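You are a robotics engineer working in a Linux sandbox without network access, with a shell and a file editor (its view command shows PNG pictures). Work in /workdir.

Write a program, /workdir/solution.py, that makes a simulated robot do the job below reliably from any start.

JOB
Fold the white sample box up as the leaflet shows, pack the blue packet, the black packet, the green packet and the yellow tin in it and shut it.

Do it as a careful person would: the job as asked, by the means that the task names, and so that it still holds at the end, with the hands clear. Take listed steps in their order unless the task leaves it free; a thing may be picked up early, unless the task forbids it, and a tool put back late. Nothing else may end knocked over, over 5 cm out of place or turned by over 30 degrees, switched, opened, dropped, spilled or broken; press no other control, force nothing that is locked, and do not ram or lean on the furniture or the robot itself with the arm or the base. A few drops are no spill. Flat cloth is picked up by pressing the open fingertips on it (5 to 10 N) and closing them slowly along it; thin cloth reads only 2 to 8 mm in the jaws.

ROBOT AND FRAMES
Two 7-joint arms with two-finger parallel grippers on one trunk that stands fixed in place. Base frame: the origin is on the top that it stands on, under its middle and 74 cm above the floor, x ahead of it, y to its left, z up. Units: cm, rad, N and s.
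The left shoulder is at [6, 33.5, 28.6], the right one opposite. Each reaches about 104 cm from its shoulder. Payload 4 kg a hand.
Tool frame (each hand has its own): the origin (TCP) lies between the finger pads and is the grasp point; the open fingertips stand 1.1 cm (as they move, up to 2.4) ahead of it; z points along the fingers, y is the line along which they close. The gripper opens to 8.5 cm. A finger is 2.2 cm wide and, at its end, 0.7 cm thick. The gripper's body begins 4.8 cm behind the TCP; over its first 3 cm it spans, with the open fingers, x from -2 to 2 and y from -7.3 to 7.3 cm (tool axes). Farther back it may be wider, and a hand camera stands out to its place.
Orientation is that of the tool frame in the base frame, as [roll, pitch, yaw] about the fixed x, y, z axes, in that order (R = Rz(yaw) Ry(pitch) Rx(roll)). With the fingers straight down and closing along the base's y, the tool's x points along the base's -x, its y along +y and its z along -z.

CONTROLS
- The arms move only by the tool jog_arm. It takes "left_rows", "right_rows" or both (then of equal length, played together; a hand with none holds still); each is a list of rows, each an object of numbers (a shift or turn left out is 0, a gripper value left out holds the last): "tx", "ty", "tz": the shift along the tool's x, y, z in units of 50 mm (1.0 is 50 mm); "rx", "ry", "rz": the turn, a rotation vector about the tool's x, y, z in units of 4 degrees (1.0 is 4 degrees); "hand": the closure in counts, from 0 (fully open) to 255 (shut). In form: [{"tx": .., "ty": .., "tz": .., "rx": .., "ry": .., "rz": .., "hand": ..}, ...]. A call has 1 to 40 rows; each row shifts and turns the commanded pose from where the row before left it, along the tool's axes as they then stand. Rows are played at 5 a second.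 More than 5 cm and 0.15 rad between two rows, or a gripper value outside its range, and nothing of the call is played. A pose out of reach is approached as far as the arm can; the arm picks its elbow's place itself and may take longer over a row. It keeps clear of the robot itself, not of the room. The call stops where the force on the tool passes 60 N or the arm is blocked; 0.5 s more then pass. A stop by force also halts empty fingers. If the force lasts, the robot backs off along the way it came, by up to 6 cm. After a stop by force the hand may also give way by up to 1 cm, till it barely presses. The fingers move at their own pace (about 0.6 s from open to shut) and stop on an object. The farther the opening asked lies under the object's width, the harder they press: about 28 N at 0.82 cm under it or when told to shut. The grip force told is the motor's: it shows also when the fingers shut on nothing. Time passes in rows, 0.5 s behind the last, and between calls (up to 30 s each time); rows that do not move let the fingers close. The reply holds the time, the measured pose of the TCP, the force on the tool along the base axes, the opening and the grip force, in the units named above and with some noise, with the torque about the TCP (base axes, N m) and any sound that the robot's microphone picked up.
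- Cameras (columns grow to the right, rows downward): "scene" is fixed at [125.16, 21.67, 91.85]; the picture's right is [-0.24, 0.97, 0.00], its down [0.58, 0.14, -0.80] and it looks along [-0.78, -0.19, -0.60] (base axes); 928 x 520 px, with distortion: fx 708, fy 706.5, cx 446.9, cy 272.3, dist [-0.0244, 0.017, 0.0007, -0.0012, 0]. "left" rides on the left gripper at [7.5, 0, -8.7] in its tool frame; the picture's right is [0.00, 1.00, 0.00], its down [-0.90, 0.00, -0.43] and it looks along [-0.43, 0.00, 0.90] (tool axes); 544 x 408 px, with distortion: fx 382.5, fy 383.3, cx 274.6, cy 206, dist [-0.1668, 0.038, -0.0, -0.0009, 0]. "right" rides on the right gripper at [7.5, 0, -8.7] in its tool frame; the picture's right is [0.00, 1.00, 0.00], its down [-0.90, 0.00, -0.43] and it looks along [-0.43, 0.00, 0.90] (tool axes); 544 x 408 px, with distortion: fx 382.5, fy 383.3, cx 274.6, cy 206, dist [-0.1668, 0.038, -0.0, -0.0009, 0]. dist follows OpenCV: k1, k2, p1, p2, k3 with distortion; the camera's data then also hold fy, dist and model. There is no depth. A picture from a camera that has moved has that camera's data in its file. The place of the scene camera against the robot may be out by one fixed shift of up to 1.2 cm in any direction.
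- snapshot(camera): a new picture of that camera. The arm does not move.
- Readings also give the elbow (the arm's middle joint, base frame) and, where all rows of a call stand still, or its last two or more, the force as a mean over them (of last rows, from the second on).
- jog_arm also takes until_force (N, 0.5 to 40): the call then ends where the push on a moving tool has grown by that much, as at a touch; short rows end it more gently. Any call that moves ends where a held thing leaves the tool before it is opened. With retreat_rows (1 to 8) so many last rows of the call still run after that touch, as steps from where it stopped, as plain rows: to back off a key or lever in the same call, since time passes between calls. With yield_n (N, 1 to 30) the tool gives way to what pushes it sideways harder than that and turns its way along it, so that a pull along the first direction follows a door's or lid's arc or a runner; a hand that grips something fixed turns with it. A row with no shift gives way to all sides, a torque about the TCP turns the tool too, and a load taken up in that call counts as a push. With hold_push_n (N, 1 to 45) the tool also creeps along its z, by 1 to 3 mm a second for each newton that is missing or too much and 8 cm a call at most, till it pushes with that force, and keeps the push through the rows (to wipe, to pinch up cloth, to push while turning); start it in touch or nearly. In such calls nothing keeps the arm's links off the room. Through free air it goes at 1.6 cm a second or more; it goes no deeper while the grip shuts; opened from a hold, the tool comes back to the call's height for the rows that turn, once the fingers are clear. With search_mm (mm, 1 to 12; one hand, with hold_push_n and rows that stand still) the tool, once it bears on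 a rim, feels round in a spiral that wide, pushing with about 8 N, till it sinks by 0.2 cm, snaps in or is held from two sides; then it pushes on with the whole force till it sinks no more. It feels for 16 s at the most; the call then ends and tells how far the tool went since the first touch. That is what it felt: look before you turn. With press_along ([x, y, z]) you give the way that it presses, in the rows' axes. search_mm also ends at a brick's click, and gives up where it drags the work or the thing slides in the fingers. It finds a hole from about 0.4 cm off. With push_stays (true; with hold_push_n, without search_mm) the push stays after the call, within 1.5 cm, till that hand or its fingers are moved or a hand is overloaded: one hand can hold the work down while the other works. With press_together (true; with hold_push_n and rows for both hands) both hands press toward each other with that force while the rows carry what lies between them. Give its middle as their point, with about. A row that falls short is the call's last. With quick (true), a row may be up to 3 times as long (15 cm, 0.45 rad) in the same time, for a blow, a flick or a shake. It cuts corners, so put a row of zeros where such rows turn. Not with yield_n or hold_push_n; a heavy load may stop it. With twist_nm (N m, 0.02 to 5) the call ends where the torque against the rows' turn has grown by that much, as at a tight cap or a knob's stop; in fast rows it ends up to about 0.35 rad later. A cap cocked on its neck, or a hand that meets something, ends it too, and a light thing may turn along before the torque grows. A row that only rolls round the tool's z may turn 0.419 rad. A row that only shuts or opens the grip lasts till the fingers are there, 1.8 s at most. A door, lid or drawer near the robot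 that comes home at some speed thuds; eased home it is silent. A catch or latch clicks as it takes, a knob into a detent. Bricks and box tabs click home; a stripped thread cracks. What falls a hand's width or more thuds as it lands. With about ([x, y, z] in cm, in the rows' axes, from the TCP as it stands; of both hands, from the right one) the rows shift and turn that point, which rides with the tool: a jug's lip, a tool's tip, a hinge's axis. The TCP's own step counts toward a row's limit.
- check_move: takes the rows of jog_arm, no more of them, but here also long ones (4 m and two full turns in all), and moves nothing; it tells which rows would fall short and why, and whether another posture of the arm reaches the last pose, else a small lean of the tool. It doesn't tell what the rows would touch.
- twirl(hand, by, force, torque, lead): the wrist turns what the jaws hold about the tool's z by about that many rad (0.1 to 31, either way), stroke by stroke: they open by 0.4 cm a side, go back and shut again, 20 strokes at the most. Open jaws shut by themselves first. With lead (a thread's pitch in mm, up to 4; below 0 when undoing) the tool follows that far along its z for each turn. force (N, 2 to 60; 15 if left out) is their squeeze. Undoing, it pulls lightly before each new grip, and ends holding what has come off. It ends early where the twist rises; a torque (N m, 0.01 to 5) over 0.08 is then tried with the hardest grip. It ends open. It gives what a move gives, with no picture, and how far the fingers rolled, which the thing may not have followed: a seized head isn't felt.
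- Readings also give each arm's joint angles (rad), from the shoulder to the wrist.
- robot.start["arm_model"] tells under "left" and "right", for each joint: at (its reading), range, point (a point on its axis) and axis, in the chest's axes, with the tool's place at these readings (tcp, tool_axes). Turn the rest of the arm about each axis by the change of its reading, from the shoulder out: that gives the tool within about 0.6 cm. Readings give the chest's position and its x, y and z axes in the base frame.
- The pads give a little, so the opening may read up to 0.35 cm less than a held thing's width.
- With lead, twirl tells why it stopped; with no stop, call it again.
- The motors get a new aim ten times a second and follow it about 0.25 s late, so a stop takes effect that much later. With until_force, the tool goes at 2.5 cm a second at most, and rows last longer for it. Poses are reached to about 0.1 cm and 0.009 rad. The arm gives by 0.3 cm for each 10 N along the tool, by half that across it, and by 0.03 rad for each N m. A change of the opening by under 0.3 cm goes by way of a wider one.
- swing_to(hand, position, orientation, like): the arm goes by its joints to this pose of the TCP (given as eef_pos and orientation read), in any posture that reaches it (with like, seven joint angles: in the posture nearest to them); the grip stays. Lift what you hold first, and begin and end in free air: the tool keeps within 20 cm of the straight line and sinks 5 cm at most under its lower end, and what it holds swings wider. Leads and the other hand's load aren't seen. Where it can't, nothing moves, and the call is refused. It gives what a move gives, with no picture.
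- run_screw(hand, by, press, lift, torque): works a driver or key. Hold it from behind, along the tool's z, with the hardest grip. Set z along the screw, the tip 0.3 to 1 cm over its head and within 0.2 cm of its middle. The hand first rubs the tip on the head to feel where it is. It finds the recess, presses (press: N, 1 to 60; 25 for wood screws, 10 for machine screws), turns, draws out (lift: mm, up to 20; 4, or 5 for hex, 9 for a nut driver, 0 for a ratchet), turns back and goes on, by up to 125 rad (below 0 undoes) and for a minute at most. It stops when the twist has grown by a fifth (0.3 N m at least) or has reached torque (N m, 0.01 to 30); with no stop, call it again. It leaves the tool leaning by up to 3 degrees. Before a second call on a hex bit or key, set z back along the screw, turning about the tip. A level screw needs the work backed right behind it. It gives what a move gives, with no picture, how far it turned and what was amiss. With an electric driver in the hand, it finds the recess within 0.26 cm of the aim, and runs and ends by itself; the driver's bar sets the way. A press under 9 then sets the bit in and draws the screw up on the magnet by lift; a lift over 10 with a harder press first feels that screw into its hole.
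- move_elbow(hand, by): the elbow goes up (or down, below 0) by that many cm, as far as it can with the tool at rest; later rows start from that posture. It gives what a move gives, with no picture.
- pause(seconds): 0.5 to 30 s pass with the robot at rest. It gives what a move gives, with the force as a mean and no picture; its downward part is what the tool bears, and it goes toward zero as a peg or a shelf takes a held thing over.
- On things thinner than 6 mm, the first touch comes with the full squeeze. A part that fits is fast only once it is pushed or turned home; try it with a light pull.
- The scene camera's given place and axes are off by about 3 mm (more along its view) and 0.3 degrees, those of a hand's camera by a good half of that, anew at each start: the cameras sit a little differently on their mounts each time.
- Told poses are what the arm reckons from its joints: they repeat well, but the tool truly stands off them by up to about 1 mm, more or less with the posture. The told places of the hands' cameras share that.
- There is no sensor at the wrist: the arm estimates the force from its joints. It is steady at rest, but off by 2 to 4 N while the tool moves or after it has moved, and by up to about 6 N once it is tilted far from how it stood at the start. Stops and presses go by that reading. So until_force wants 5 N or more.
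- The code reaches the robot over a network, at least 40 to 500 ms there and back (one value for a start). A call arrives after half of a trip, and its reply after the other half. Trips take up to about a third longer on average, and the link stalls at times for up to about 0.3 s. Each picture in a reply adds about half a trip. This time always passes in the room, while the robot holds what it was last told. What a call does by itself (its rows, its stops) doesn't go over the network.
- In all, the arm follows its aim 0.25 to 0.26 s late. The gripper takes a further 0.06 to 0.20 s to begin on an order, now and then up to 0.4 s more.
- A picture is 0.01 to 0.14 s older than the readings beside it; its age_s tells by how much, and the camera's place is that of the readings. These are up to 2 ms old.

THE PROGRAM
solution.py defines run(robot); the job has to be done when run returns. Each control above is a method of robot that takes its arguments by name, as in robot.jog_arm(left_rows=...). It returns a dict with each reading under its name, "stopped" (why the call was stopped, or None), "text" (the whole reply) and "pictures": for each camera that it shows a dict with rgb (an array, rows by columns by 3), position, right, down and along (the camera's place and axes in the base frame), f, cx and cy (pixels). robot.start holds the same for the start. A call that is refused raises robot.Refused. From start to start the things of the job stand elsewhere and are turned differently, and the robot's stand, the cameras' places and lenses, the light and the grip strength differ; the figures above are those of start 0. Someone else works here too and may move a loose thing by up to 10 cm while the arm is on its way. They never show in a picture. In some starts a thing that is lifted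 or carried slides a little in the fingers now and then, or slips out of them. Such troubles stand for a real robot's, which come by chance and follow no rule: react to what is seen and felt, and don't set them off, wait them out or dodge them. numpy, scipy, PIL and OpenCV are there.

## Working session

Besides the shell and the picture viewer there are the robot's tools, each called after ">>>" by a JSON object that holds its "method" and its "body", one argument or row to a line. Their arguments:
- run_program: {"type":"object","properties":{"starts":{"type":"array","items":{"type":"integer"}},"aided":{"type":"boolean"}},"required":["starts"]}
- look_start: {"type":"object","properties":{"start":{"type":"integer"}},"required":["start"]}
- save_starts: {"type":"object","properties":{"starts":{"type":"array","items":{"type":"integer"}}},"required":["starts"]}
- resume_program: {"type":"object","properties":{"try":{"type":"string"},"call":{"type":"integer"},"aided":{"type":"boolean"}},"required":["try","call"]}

Start 0 reads:
clock: 0.0
left_eef_pos: [42.27, 18.15, 31.28]
left_orientation: [-3.142, 0.0, -3.14]
left_force: [0.0, 0.0, 0.0]
left_moment: [0.0, 0.0, 0.0]
left_finger_gap: 8.52
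left_gripper_force: 0.0
left_joint angles: [-0.089, 0.262, -0.616, 1.588, 0.155, 1.34, 2.594]
left_elbow: [16.4, 34.6, 69.29]
right_eef_pos: [49.53, -22.32, 25.97]
right_orientation: [-3.141, 0.0, -3.138]
right_force: [0.0, 0.0, 0.0]
right_moment: [0.0, 0.0, 0.0]
right_finger_gap: 8.52
right_gripper_force: 0.1
right_joint angles: [-0.328, 0.52, -0.894, 1.531, 0.415, 1.29, 2.529]
right_elbow: [25.1, -40.28, 65.4]
chest position: [0.0, 0.01, 28.59]
chest axes: [[1.0, 0.0002, 0.0], [-0.0002, 1.0, 0.0], [0.0, 0.0, 1.0]]
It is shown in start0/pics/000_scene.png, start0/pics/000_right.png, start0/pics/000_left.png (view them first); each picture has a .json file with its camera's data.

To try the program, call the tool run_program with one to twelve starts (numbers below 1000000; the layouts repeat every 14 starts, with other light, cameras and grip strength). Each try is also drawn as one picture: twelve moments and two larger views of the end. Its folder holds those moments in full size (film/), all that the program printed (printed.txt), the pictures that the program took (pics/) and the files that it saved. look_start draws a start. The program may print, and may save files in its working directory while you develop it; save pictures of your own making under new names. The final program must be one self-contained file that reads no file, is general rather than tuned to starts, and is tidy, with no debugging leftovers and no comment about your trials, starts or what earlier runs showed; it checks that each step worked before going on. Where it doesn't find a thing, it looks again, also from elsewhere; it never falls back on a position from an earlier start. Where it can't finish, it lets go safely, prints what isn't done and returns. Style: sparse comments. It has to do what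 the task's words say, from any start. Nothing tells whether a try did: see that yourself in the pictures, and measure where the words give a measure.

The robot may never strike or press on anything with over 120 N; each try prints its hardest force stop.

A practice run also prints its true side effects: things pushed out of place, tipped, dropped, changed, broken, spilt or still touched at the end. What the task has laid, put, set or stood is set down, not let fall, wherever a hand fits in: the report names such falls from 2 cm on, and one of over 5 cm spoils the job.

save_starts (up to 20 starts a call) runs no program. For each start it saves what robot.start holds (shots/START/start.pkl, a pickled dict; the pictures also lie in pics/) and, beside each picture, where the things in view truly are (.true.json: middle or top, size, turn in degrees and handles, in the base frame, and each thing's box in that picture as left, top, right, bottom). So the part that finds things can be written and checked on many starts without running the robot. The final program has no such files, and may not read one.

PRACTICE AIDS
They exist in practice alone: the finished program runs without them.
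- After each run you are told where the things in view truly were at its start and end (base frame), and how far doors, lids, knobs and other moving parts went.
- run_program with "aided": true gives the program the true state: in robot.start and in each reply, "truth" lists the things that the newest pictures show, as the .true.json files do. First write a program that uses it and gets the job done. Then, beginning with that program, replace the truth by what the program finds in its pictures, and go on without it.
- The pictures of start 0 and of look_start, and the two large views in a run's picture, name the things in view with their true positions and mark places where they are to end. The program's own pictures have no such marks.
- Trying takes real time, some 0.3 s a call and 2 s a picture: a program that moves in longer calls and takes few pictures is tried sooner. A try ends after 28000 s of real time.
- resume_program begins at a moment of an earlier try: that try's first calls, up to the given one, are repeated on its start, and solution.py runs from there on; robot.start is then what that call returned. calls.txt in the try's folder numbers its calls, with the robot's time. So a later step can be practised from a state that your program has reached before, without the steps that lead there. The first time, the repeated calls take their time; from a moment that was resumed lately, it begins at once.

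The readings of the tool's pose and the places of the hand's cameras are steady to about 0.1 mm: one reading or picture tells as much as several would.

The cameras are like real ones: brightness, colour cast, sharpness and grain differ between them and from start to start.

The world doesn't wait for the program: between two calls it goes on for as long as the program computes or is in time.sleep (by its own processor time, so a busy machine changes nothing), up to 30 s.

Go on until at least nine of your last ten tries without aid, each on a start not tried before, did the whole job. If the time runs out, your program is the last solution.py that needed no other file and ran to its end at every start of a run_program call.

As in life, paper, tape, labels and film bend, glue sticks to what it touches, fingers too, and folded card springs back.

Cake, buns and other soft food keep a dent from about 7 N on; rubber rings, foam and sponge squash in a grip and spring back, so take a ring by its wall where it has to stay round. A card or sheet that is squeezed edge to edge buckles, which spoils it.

```bash
cd /workdir && ls -laR . | head -50 && cat start0/pics/*.json && nproc && free -g && python3 -V
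```

```text
.:
total 16
drwxr-xr-x  4 agent agent 4096 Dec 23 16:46 .
drwxr-xr-x 22 root  root  4096 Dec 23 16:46 ..
drwxr-xr-x  2 agent agent 4096 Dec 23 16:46 pics
drwxr-xr-x  3 agent agent 4096 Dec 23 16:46 start0

./pics:
total 8
drwxr-xr-x 2 agent agent 4096 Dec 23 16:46 .
drwxr-xr-x 4 agent agent 4096 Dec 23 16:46 ..

./start0:
total 12
drwxr-xr-x 3 agent agent 4096 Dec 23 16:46 .
drwxr-xr-x 4 agent agent 4096 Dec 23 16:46 ..
drwxr-xr-x 2 agent agent 4096 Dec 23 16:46 pics

./start0/pics:
total 1156
drwxr-xr-x 2 agent agent   4096 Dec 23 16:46 .
drwxr-xr-x 3 agent agent   4096 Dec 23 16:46 ..
-rw-r--r-- 1 agent agent    267 Jan  1  1970 000_left.json
-rw-r--r-- 1 agent agent 251008 Jan  1  1970 000_left.png
-rw-r--r-- 1 agent agent    269 Jan  1  1970 000_right.json
-rw-r--r-- 1 agent agent 313275 Jan  1  1970 000_right.png
-rw-r--r-- 1 agent agent    272 Jan  1  1970 000_scene.json
-rw-r--r-- 1 agent agent 593502 Jan  1  1970 000_scene.png
{"position": [34.74, 18.14, 40.03], "right": [-0.0001, 1.0, 0.0015], "down": [0.902, -0.0006, 0.4317], "along": [0.4317, 0.0014, -0.902], "f": 382.5, "cx": 274.6, "cy": 206.0, "fy": 383.3, "dist": [-0.1668, 0.038, -0.0, -0.0009, 0], "model": "radial", "age_s": 0.024}{"position": [41.98, -22.38, 34.62], "right": [-0.0019, 1.0, 0.0008], "down": [0.9017, 0.0014, 0.4323], "along": [0.4323, 0.0016, -0.9017], "f": 382.5, "cx": 274.6, "cy": 206.0, "fy": 383.3, "dist": [-0.1668, 0.038, -0.0, -0.0009, 0], "model": "radial", "age_s": 0.049}{"position": [125.16, 21.67, 91.85], "right": [-0.2426, 0.9701, 0.0], "down": [0.579, 0.1448, -0.8023], "along": [-0.7784, -0.1947, -0.5969], "f": 708.0, "cx": 446.9, "cy": 272.3, "fy": 706.5, "dist": [-0.0244, 0.017, 0.0007, -0.0012, 0], "model": "radial", "age_s": 0.09}2
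               total        used        free      shared  buff/cache   available
Mem:               3           0           3           0           0           3
Swap:              0           0           0
Python 3.13.15
```

View /workdir/start0/pics/000_scene.png

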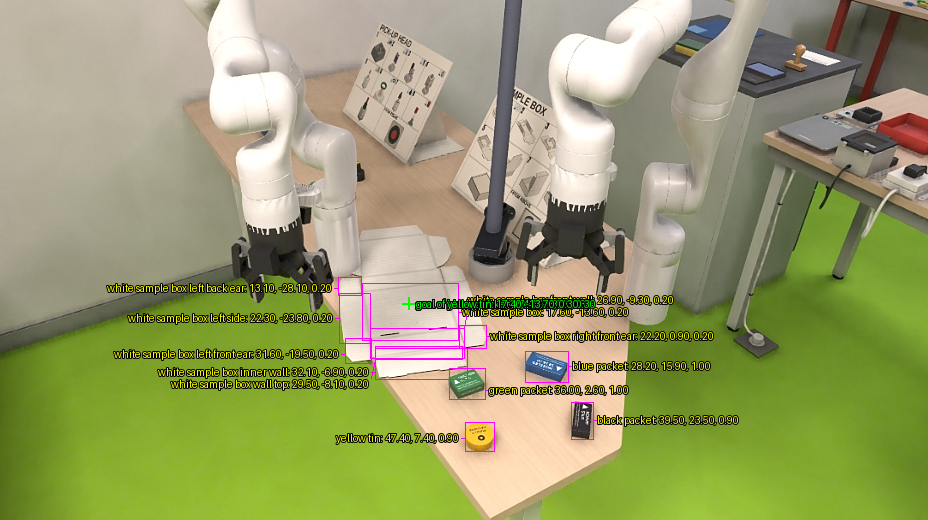

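View /workdir/start0/pics/000_right.png

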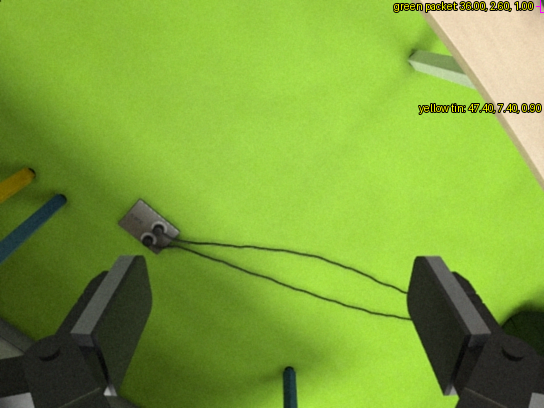

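View /workdir/start0/pics/000_left.png

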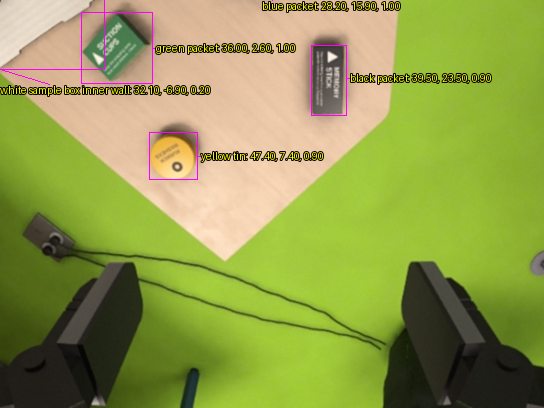

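>>> {"method": "save_starts", "body": {
  "starts": [0,1,2,3,4,5,6,7,8,9,10,11,12,13]
}}

```text
shots/0: start.pkl, pics/000_scene.true.json, pics/000_right.true.json, pics/000_left.true.json
shots/1: start.pkl, pics/000_scene.true.json, pics/000_right.true.json, pics/000_left.true.json
shots/2: start.pkl, pics/000_scene.true.json, pics/000_right.true.json, pics/000_left.true.json
shots/3: start.pkl, pics/000_scene.true.json, pics/000_right.true.json, pics/000_left.true.json
shots/4: start.pkl, pics/000_scene.true.json, pics/000_right.true.json, pics/000_left.true.json
shots/5: start.pkl, pics/000_scene.true.json, pics/000_right.true.json, pics/000_left.true.json
shots/6: start.pkl, pics/000_scene.true.json, pics/000_right.true.json, pics/000_left.true.json
shots/7: start.pkl, pics/000_scene.true.json, pics/000_right.true.json, pics/000_left.true.json
shots/8: start.pkl, pics/000_scene.true.json, pics/000_right.true.json, pics/000_left.true.json
shots/9: start.pkl, pics/000_scene.true.json, pics/000_right.true.json, pics/000_left.true.json
shots/10: start.pkl, pics/000_scene.true.json, pics/000_right.true.json, pics/000_left.true.json
shots/11: start.pkl, pics/000_scene.true.json, pics/000_right.true.json, pics/000_left.true.json
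shots/12: start.pkl, pics/000_scene.true.json, pics/000_right.true.json, pics/000_left.true.json
shots/13: start.pkl, pics/000_scene.true.json, pics/000_right.true.json, pics/000_left.true.json
```

```bash
cd /workdir && ls -R shots/0 && cat shots/0/pics/000_scene.true.json && python3 -c "
import pickle
d=pickle.load(open('shots/0/start.pkl','rb'))
for k,v in d.items():
    if k=='pictures':
        for c,p in v.items(): print(c,{a:(b if a!='rgb' else b.shape) for a,b in p.items()})
    else: print(k,':',v)
"; pip list 2>/dev/null
```

```text
shots/0:
pics
start.pkl

shots/0/pics:
000_left.json
000_left.png
000_left.true.json
000_right.json
000_right.png
000_right.true.json
000_scene.json
000_scene.png
000_scene.true.json
{"time_s": 0.0, "things": [{"name": "white sample box", "centre": [17.6, -13.6, 0.2], "size": [17.3, 15.3, 0.3], "yaw": 115.0, "tilt": 0, "foot_top_z": [0.0, 0.3], "box": [362, 283, 458, 340]}, {"name": "blue packet", "centre": [28.2, 15.9, 1.0], "size": [7.0, 3.6, 1.9], "yaw": -103.0, "tilt": 0, "foot_top_z": [0.0, 1.9], "box": [525, 351, 568, 382]}, {"name": "white sample box inside", "top": [17.4, -13.7, 0.3], "size": [14.6, 11.6], "yaw": 115.0}, {"name": "black packet", "centre": [39.5, 23.5, 0.9], "size": [6.6, 3.0, 1.7], "yaw": 2.0, "tilt": 0, "foot_top_z": [0.0, 1.7], "box": [571, 402, 593, 439]}, {"name": "green packet", "centre": [36.0, 2.6, 1.0], "size": [5.2, 4.0, 1.9], "yaw": 130.0, "tilt": 0, "foot_top_z": [0.0, 1.9], "box": [449, 368, 485, 399]}, {"name": "yellow tin", "centre": [47.4, 7.4, 0.9], "size": [4.8, 4.8, 1.8], "yaw": -61.0, "tilt": 0, "foot_top_z": [0.0, 1.8], "box": [465, 422, 494, 451]}, {"name": "white sample box left front ear", "centre": [31.6, -19.5, 0.2], "handles": [[33.3, -17.6, 0.2]], "moves": "turns", "axis": [0.42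, -0.91, 0.0], "pivot": [29.0, -20.8, 0.2], "now": -0.0, "shut_open": [90.0, 0.0], "box": [345, 338, 371, 363]}, {"name": "white sample box inner wall", "centre": [32.1, -6.9, 0.2], "handles": [[33.6, -6.2, 0.2]], "moves": "turns", "axis": [0.42, -0.91, 0.0], "pivot": [29.8, -7.9, 0.2], "now": -0.0, "shut_open": [90.0, 0.0], "box": [375, 348, 467, 379]}, {"name": "white sample box wall top", "centre": [29.5, -8.1, 0.2], "moves": "turns", "axis": [0.42, -0.91, 0.0], "pivot": [29.2, -8.2, 0.2], "now": -0.0, "shut_open": [90.0, 0.0], "box": [375, 346, 462, 359]}, {"name": "white sample box front wall", "centre": [26.9, -9.3, 0.2], "moves": "turns", "axis": [0.42, -0.91, 0.0], "pivot": [24.5, -10.4, 0.2], "now": -0.0, "shut_open": [90.0, 0.0], "box": [370, 328, 464, 358]}, {"name": "white sample box left side", "centre": [22.3, -23.8, 0.2], "moves": "turns", "axis": [-0.91, -0.42, 0.0], "pivot": [21.3, -21.5, 0.2], "now": 0.0, "shut_open": [90.0, 0.0], "box": [339, 293, 370, 343]}, {"name": "white sample box right front ear", "centre": [22.2, 0.9, 0.2], "handles": [[24.4, 1.4, 0.2]], "moves": "turns", "axis": [0.42, -0.91, 0.0], "pivot": [19.5, -0.3, 0.2], "now": -0.0, "shut_open": [90.0, 0.0], "box": [459, 325, 486, 348]}, {"name": "white sample box left back ear", "centre": [13.1, -28.1, 0.2], "handles": [[10.7, -28.1, 0.2]], "moves": "turns", "axis": [-0.42, 0.91, 0.0], "pivot": [15.7, -26.9, 0.2], "now": 0.0, "shut_open": [90.0, 0.0], "box": [338, 277, 361, 295]}]}stopped : None
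text : clock: 0.0
left_eef_pos: [42.27, 18.15, 31.28]
left_orientation: [-3.142, 0.0, -3.14]
left_force: [0.0, 0.0, 0.0]
left_moment: [0.0, 0.0, 0.0]
left_finger_gap: 8.52
left_gripper_force: 0.0
left_joint angles: [-0.089, 0.262, -0.616, 1.588, 0.155, 1.34, 2.594]
left_elbow: [16.4, 34.6, 69.29]
right_eef_pos: [49.53, -22.32, 25.97]
right_orientation: [-3.141, 0.0, -3.138]
right_force: [0.0, 0.0, 0.0]
right_moment: [0.0, 0.0, 0.0]
right_finger_gap: 8.52
right_gripper_force: 0.1
right_joint angles: [-0.328, 0.52, -0.894, 1.531, 0.415, 1.29, 2.529]
right_elbow: [25.1, -40.28, 65.4]
chest position: [0.0, 0.01, 28.59]
chest axes: [[1.0, 0.0002, 0.0], [-0.0002, 1.0, 0.0], [0.0, 0.0, 1.0]]
clock : 0.0
left_eef_pos : [42.27, 18.15, 31.28]
left_orientation : [-3.142, 0.0, -3.14]
left_force : [0.0, 0.0, 0.0]
left_moment : [0.0, 0.0, 0.0]
left_finger_gap : 8.52
left_gripper_force : 0.0
left_joint angles : [-0.089, 0.262, -0.616, 1.588, 0.155, 1.34, 2.594]
left_elbow : [16.4, 34.6, 69.29]
right_eef_pos : [49.53, -22.32, 25.97]
right_orientation : [-3.141, 0.0, -3.138]
right_force : [0.0, 0.0, 0.0]
right_moment : [0.0, 0.0, 0.0]
right_finger_gap : 8.52
right_gripper_force : 0.1
right_joint angles : [-0.328, 0.52, -0.894, 1.531, 0.415, 1.29, 2.529]
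right_elbow : [25.1, -40.28, 65.4]
chest position : [0.0, 0.01, 28.59]
chest axes : [[1.0, 0.0002, 0.0], [-0.0002, 1.0, 0.0], [0.0, 0.0, 1.0]]
scene {'position': array([125.16,  21.67,  91.85]), 'right': array([-0.2426,  0.9701,  0.    ]), 'down': array([ 0.579 ,  0.1448, -0.8023]), 'along': array([-0.7784, -0.1947, -0.5969]), 'f': 708.0, 'cx': 446.9, 'cy': 272.3, 'fy': 706.5, 'dist': array([-0.0244,  0.017 ,  0.0007, -0.0012,  0.    ]), 'model': 'radial', 'age_s': 0.09, 'rgb': (520, 928, 3)}
right {'position': array([ 41.98, -22.38,  34.62]), 'right': array([-1.9e-03,  1.0e+00,  8.0e-04]), 'down': array([0.9017, 0.0014, 0.4323]), 'along': array([ 0.4323,  0.0016, -0.9017]), 'f': 382.5, 'cx': 274.6, 'cy': 206.0, 'fy': 383.3, 'dist': array([-0.1668,  0.038 , -0.    , -0.0009,  0.    ]), 'model': 'radial', 'age_s': 0.049, 'rgb': (408, 544, 3)}
left {'position': array([34.74, 18.14, 40.03]), 'right': array([-1.0e-04,  1.0e+00,  1.5e-03]), 'down': array([ 9.020e-01, -6.000e-04,  4.317e-01]), 'along': array([ 0.4317,  0.0014, -0.902 ]), 'f': 382.5, 'cx': 274.6, 'cy': 206.0, 'fy': 383.3, 'dist': array([-0.1668,  0.038 , -0.    , -0.0009,  0.    ]), 'model': 'radial', 'age_s': 0.024, 'rgb': (408, 544, 3)}
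arm_model : {'left': {'at': [-0.08919, 0.26197, -0.61628, 1.58895, 0.15516, 1.34006, 2.59426], 'range': [[-3.05433, 3.05433], [-2.19911, 2.19911], [-3.05433, 3.05433], [0.03491, 2.53073], [-3.05433, 3.05433], [-2.04204, 2.04204], [-3.05433, 3.05433]], 'point': [[6.0, 33.0, -12.83], [5.95, 33.54, 0.0], [11.32, 34.66, 20.32], [16.44, 34.59, 40.74], [33.47, 23.5, 36.06], [42.27, 18.13, 33.64], [42.27, 18.13, 16.89]], 'axis': [[0.0, 0.0, -1.0], [-0.0891, 0.996, 0.0], [0.258, 0.0231, 0.9659], [0.4833, 0.8626, -0.1497], [0.8318, -0.5057, -0.2289], [0.5197, 0.8544, 0.0008], [0.0002, 0.0008, -1.0]], 'slides': [False, False, False, False, False, False, False], 'tcp': [42.27, 18.14, 2.69], 'tool_axes': [[-1.0, -0.0009, -0.0002], [-0.0009, 1.0, 0.0008], [0.0002, 0.0008, -1.0]]}, 'right': {'at': [-0.32865, 0.51958, -0.89343, 1.53065, 0.41469, 1.29032, 2.52863], 'range': [[-3.05433, 3.05433], [-2.19911, 2.19911], [-3.05433, 3.05433], [0.03491, 2.53073], [-3.05433, 3.05433], [-2.04204, 2.04204], [-3.05433, 3.05433]], 'point': [[6.0, -33.0, -12.83], [5.83, -33.51, 0.0], [15.51, -37.48, 18.27], [25.11, -40.34, 36.77], [41.19, -28.25, 31.27], [49.49, -22.35, 28.34], [49.49, -22.34, 11.6]], 'axis': [[0.0, 0.0, 1.0], [0.3227, 0.9465, 0.0], [-0.4699, 0.1602, -0.8681], [-0.438, 0.8115, 0.3869], [-0.7846, -0.5551, 0.2761], [-0.5777, 0.8163, -0.0005], [-0.0008, 0.0, 1.0]], 'slides': [False, False, False, False, False, False, False], 'tcp': [49.5, -22.34, -2.61], 'tool_axes': [[-1.0, -0.003, -0.0008], [-0.003, 1.0, 0.0], [0.0008, 0.0, -1.0]]}}
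```

```bash
cd /workdir && python3 -c "
import json
for s in range(14):
    d=json.load(open(f'shots/{s}/pics/000_scene.true.json'))
    print('---',s)
    for t in d['things']:
        if 'moves' in t: continue
        print('  ',t['name'],t.get('centre',t.get('top')),t['size'],t['yaw'])
"
python3 -c "
from PIL import Image
for k in range(0,14,4):
    im=Image.new('RGB',(928*2,520*2))
    for i in range(4):
        if k+i<14:
            a=Image.open(f'/workdir/shots/{k+i}/pics/000_scene.png'); print(a.size)
            im.paste(a,((i%2)*928,(i//2)*520))
    im.save(f'/tmp/m{k}.png')
"; python3 -c "import cv2,scipy,numpy;print(cv2.__version__,scipy.__version__,numpy.__version__)"; python3 -c "import mujoco"; python3 -c "import matplotlib"; which gcc g++
```

```text
--- 0
   white sample box [17.6, -13.6, 0.2] [17.3, 15.3, 0.3] 115.0
   blue packet [28.2, 15.9, 1.0] [7.0, 3.6, 1.9] -103.0
   white sample box inside [17.4, -13.7, 0.3] [14.6, 11.6] 115.0
   black packet [39.5, 23.5, 0.9] [6.6, 3.0, 1.7] 2.0
   green packet [36.0, 2.6, 1.0] [5.2, 4.0, 1.9] 130.0
   yellow tin [47.4, 7.4, 0.9] [4.8, 4.8, 1.8] -61.0
--- 1
   white sample box [17.0, -4.1, 0.2] [17.3, 15.3, 0.3] -160.0
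   blue packet [24.3, 20.4, 1.0] [7.0, 3.6, 1.9] 63.0
   white sample box inside [17.1, -4.2, 0.3] [14.6, 11.6] -160.0
   black packet [17.2, 39.5, 0.9] [6.6, 3.0, 1.7] 168.0
   green packet [8.2, 20.2, 1.0] [5.2, 4.0, 1.9] -164.0
   yellow tin [17.0, 29.1, 0.9] [4.8, 4.8, 1.8] 103.0
--- 2
   white sample box [53.2, 14.3, 0.2] [17.3, 15.3, 0.3] -175.0
   blue packet [46.5, 48.9, 1.0] [7.0, 3.6, 1.9] 28.0
   white sample box inside [53.2, 14.1, 0.3] [14.6, 11.6] -175.0
   black packet [48.5, 38.6, 0.9] [6.6, 3.0, 1.7] 121.0
   green packet [58.2, 46.3, 1.0] [5.2, 4.0, 1.9] 162.0
   yellow tin [58.8, 56.2, 0.9] [4.8, 4.8, 1.8] -67.0
   leaflet [20.0, -5.5, 13.3] [42.0, 19.3, 26.5] 94.0
--- 3
   white sample box [52.5, 17.0, 0.2] [17.3, 15.3, 0.3] 176.0
   blue packet [46.6, 55.0, 1.0] [7.0, 3.6, 1.9] 81.0
   white sample box inside [52.5, 16.9, 0.3] [14.6, 11.6] 176.0
   black packet [49.0, 46.0, 0.9] [6.6, 3.0, 1.7] 76.0
   green packet [37.4, 41.7, 1.0] [5.2, 4.0, 1.9] -86.0
   yellow tin [57.4, 53.3, 0.9] [4.8, 4.8, 1.8] 143.0
   leaflet [18.8, 3.8, 13.3] [42.0, 19.3, 26.5] 100.0
--- 4
   white sample box [23.4, -28.4, 0.2] [17.3, 15.3, 0.3] 43.0
   blue packet [43.9, -49.1, 1.0] [7.0, 3.6, 1.9] -65.0
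   white sample box inside [23.3, -28.2, 0.3] [14.6, 11.6] 43.0
   black packet [36.5, -51.3, 0.9] [6.6, 3.0, 1.7] -43.0
   green packet [45.0, -19.1, 1.0] [5.2, 4.0, 1.9] 74.0
   yellow tin [25.6, -57.4, 0.9] [4.8, 4.8, 1.8] 0.0
   leaflet [27.0, 8.3, 13.3] [42.0, 19.3, 26.5] -55.0
--- 5
   white sample box [13.4, -16.3, 0.2] [17.3, 15.3, 0.3] 33.0
   white sample box inside [13.4, -16.1, 0.3] [14.6, 11.6] 33.0
   black packet [31.7, -34.6, 0.9] [6.6, 3.0, 1.7] -74.0
   green packet [39.3, -39.4, 1.0] [5.2, 4.0, 1.9] -49.0
   leaflet [26.5, 8.0, 13.3] [42.0, 19.3, 26.5] -49.0
--- 6
   white sample box [51.4, 2.6, 0.2] [17.3, 15.3, 0.3] -157.0
   blue packet [55.5, 30.8, 1.0] [7.0, 3.6, 1.9] 26.0
   white sample box inside [51.5, 2.4, 0.3] [14.6, 11.6] -157.0
   black packet [55.7, 39.6, 0.9] [6.6, 3.0, 1.7] 57.0
   green packet [41.2, 34.3, 1.0] [5.2, 4.0, 1.9] 163.0
   yellow tin [31.4, 30.2, 0.9] [4.8, 4.8, 1.8] -103.0
   leaflet [18.5, -4.0, 13.3] [42.0, 19.3, 26.5] 88.0
--- 7
   white sample box [52.2, 13.5, 0.2] [17.3, 15.3, 0.3] 177.0
   blue packet [45.0, 42.5, 1.0] [7.0, 3.6, 1.9] 176.0
   white sample box inside [52.2, 13.3, 0.3] [14.6, 11.6] 177.0
   black packet [42.9, 56.3, 0.9] [6.6, 3.0, 1.7] 22.0
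   green packet [53.5, 51.1, 1.0] [5.2, 4.0, 1.9] 156.0
   yellow tin [61.8, 44.5, 0.9] [4.8, 4.8, 1.8] -1.0
   leaflet [16.5, -5.2, 13.3] [42.0, 19.3, 26.5] 90.0
--- 8
   white sample box [23.9, 0.4, 0.2] [17.3, 15.3, 0.3] 161.0
   blue packet [46.9, 22.1, 1.0] [7.0, 3.6, 1.9] -132.0
   white sample box inside [23.8, 0.2, 0.3] [14.6, 11.6] 161.0
   black packet [39.3, 15.0, 0.9] [6.6, 3.0, 1.7] 98.0
   green packet [23.9, 27.3, 1.0] [5.2, 4.0, 1.9] -176.0
   yellow tin [41.2, 29.8, 0.9] [4.8, 4.8, 1.8] 13.0
--- 9
   white sample box [50.6, 11.6, 0.2] [17.3, 15.3, 0.3] 160.0
   blue packet [59.3, 45.4, 1.0] [7.0, 3.6, 1.9] -92.0
   white sample box inside [50.6, 11.4, 0.3] [14.6, 11.6] 160.0
   black packet [52.9, 36.4, 0.9] [6.6, 3.0, 1.7] 36.0
   green packet [32.2, 41.6, 1.0] [5.2, 4.0, 1.9] -13.0
   yellow tin [50.1, 53.6, 0.9] [4.8, 4.8, 1.8] -165.0
   leaflet [19.9, -4.7, 13.3] [42.0, 19.3, 26.5] 92.0
--- 10
   white sample box [12.2, -15.3, 0.2] [17.3, 15.3, 0.3] 145.0
   blue packet [39.7, 2.4, 1.0] [7.0, 3.6, 1.9] 106.0
   white sample box inside [12.1, -15.4, 0.3] [14.6, 11.6] 145.0
   black packet [4.0, 10.5, 0.9] [6.6, 3.0, 1.7] -104.0
   green packet [32.0, 9.2, 1.0] [5.2, 4.0, 1.9] 93.0
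   yellow tin [26.0, 16.2, 0.9] [4.8, 4.8, 1.8] 25.0
--- 11
   white sample box [19.9, -7.7, 0.2] [17.3, 15.3, 0.3] -161.0
   blue packet [28.6, 16.1, 1.0] [7.0, 3.6, 1.9] 104.0
   white sample box inside [19.9, -7.9, 0.3] [14.6, 11.6] -161.0
   black packet [27.9, 28.1, 0.9] [6.6, 3.0, 1.7] -35.0
   green packet [1.5, 24.2, 1.0] [5.2, 4.0, 1.9] -175.0
   yellow tin [17.9, 22.7, 0.9] [4.8, 4.8, 1.8] 78.0
--- 12
   white sample box [10.7, -12.7, 0.2] [17.3, 15.3, 0.3] 142.0
   blue packet [33.4, -12.9, 1.0] [7.0, 3.6, 1.9] -136.0
   white sample box inside [10.6, -12.8, 0.3] [14.6, 11.6] 142.0
   black packet [12.2, 11.3, 0.9] [6.6, 3.0, 1.7] -162.0
   green packet [26.6, 7.0, 1.0] [5.2, 4.0, 1.9] -69.0
   yellow tin [35.1, -2.1, 0.9] [4.8, 4.8, 1.8] 135.0
--- 13
   white sample box [47.9, 13.3, 0.2] [17.3, 15.3, 0.3] -173.0
   blue packet [37.2, 46.2, 1.0] [7.0, 3.6, 1.9] -60.0
   white sample box inside [48.0, 13.1, 0.3] [14.6, 11.6] -173.0
   black packet [45.3, 37.4, 0.9] [6.6, 3.0, 1.7] -130.0
   green packet [55.3, 44.0, 1.0] [5.2, 4.0, 1.9] 177.0
   yellow tin [57.2, 52.9, 0.9] [4.8, 4.8, 1.8] -38.0
   leaflet [17.4, 0.6, 13.3] [42.0, 19.3, 26.5] 92.0
(928, 520)
(928, 520)
(928, 520)
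(928, 520)
(928, 520)
(928, 520)
(928, 520)
(928, 520)
(928, 520)
(928, 520)
(928, 520)
(928, 520)
(928, 520)
(928, 520)
4.12.0 1.16.1 2.3.5Traceback (most recent call last):
  File "<string>", line 1, in <module>
    import matplotlib
ModuleNotFoundError: No module named 'matplotlib'
which: no gcc in (/usr/local/sbin:/usr/local/bin:/usr/sbin:/usr/bin:/sbin:/bin)
which: no g++ in (/usr/local/sbin:/usr/local/bin:/usr/sbin:/usr/bin:/sbin:/bin)
```

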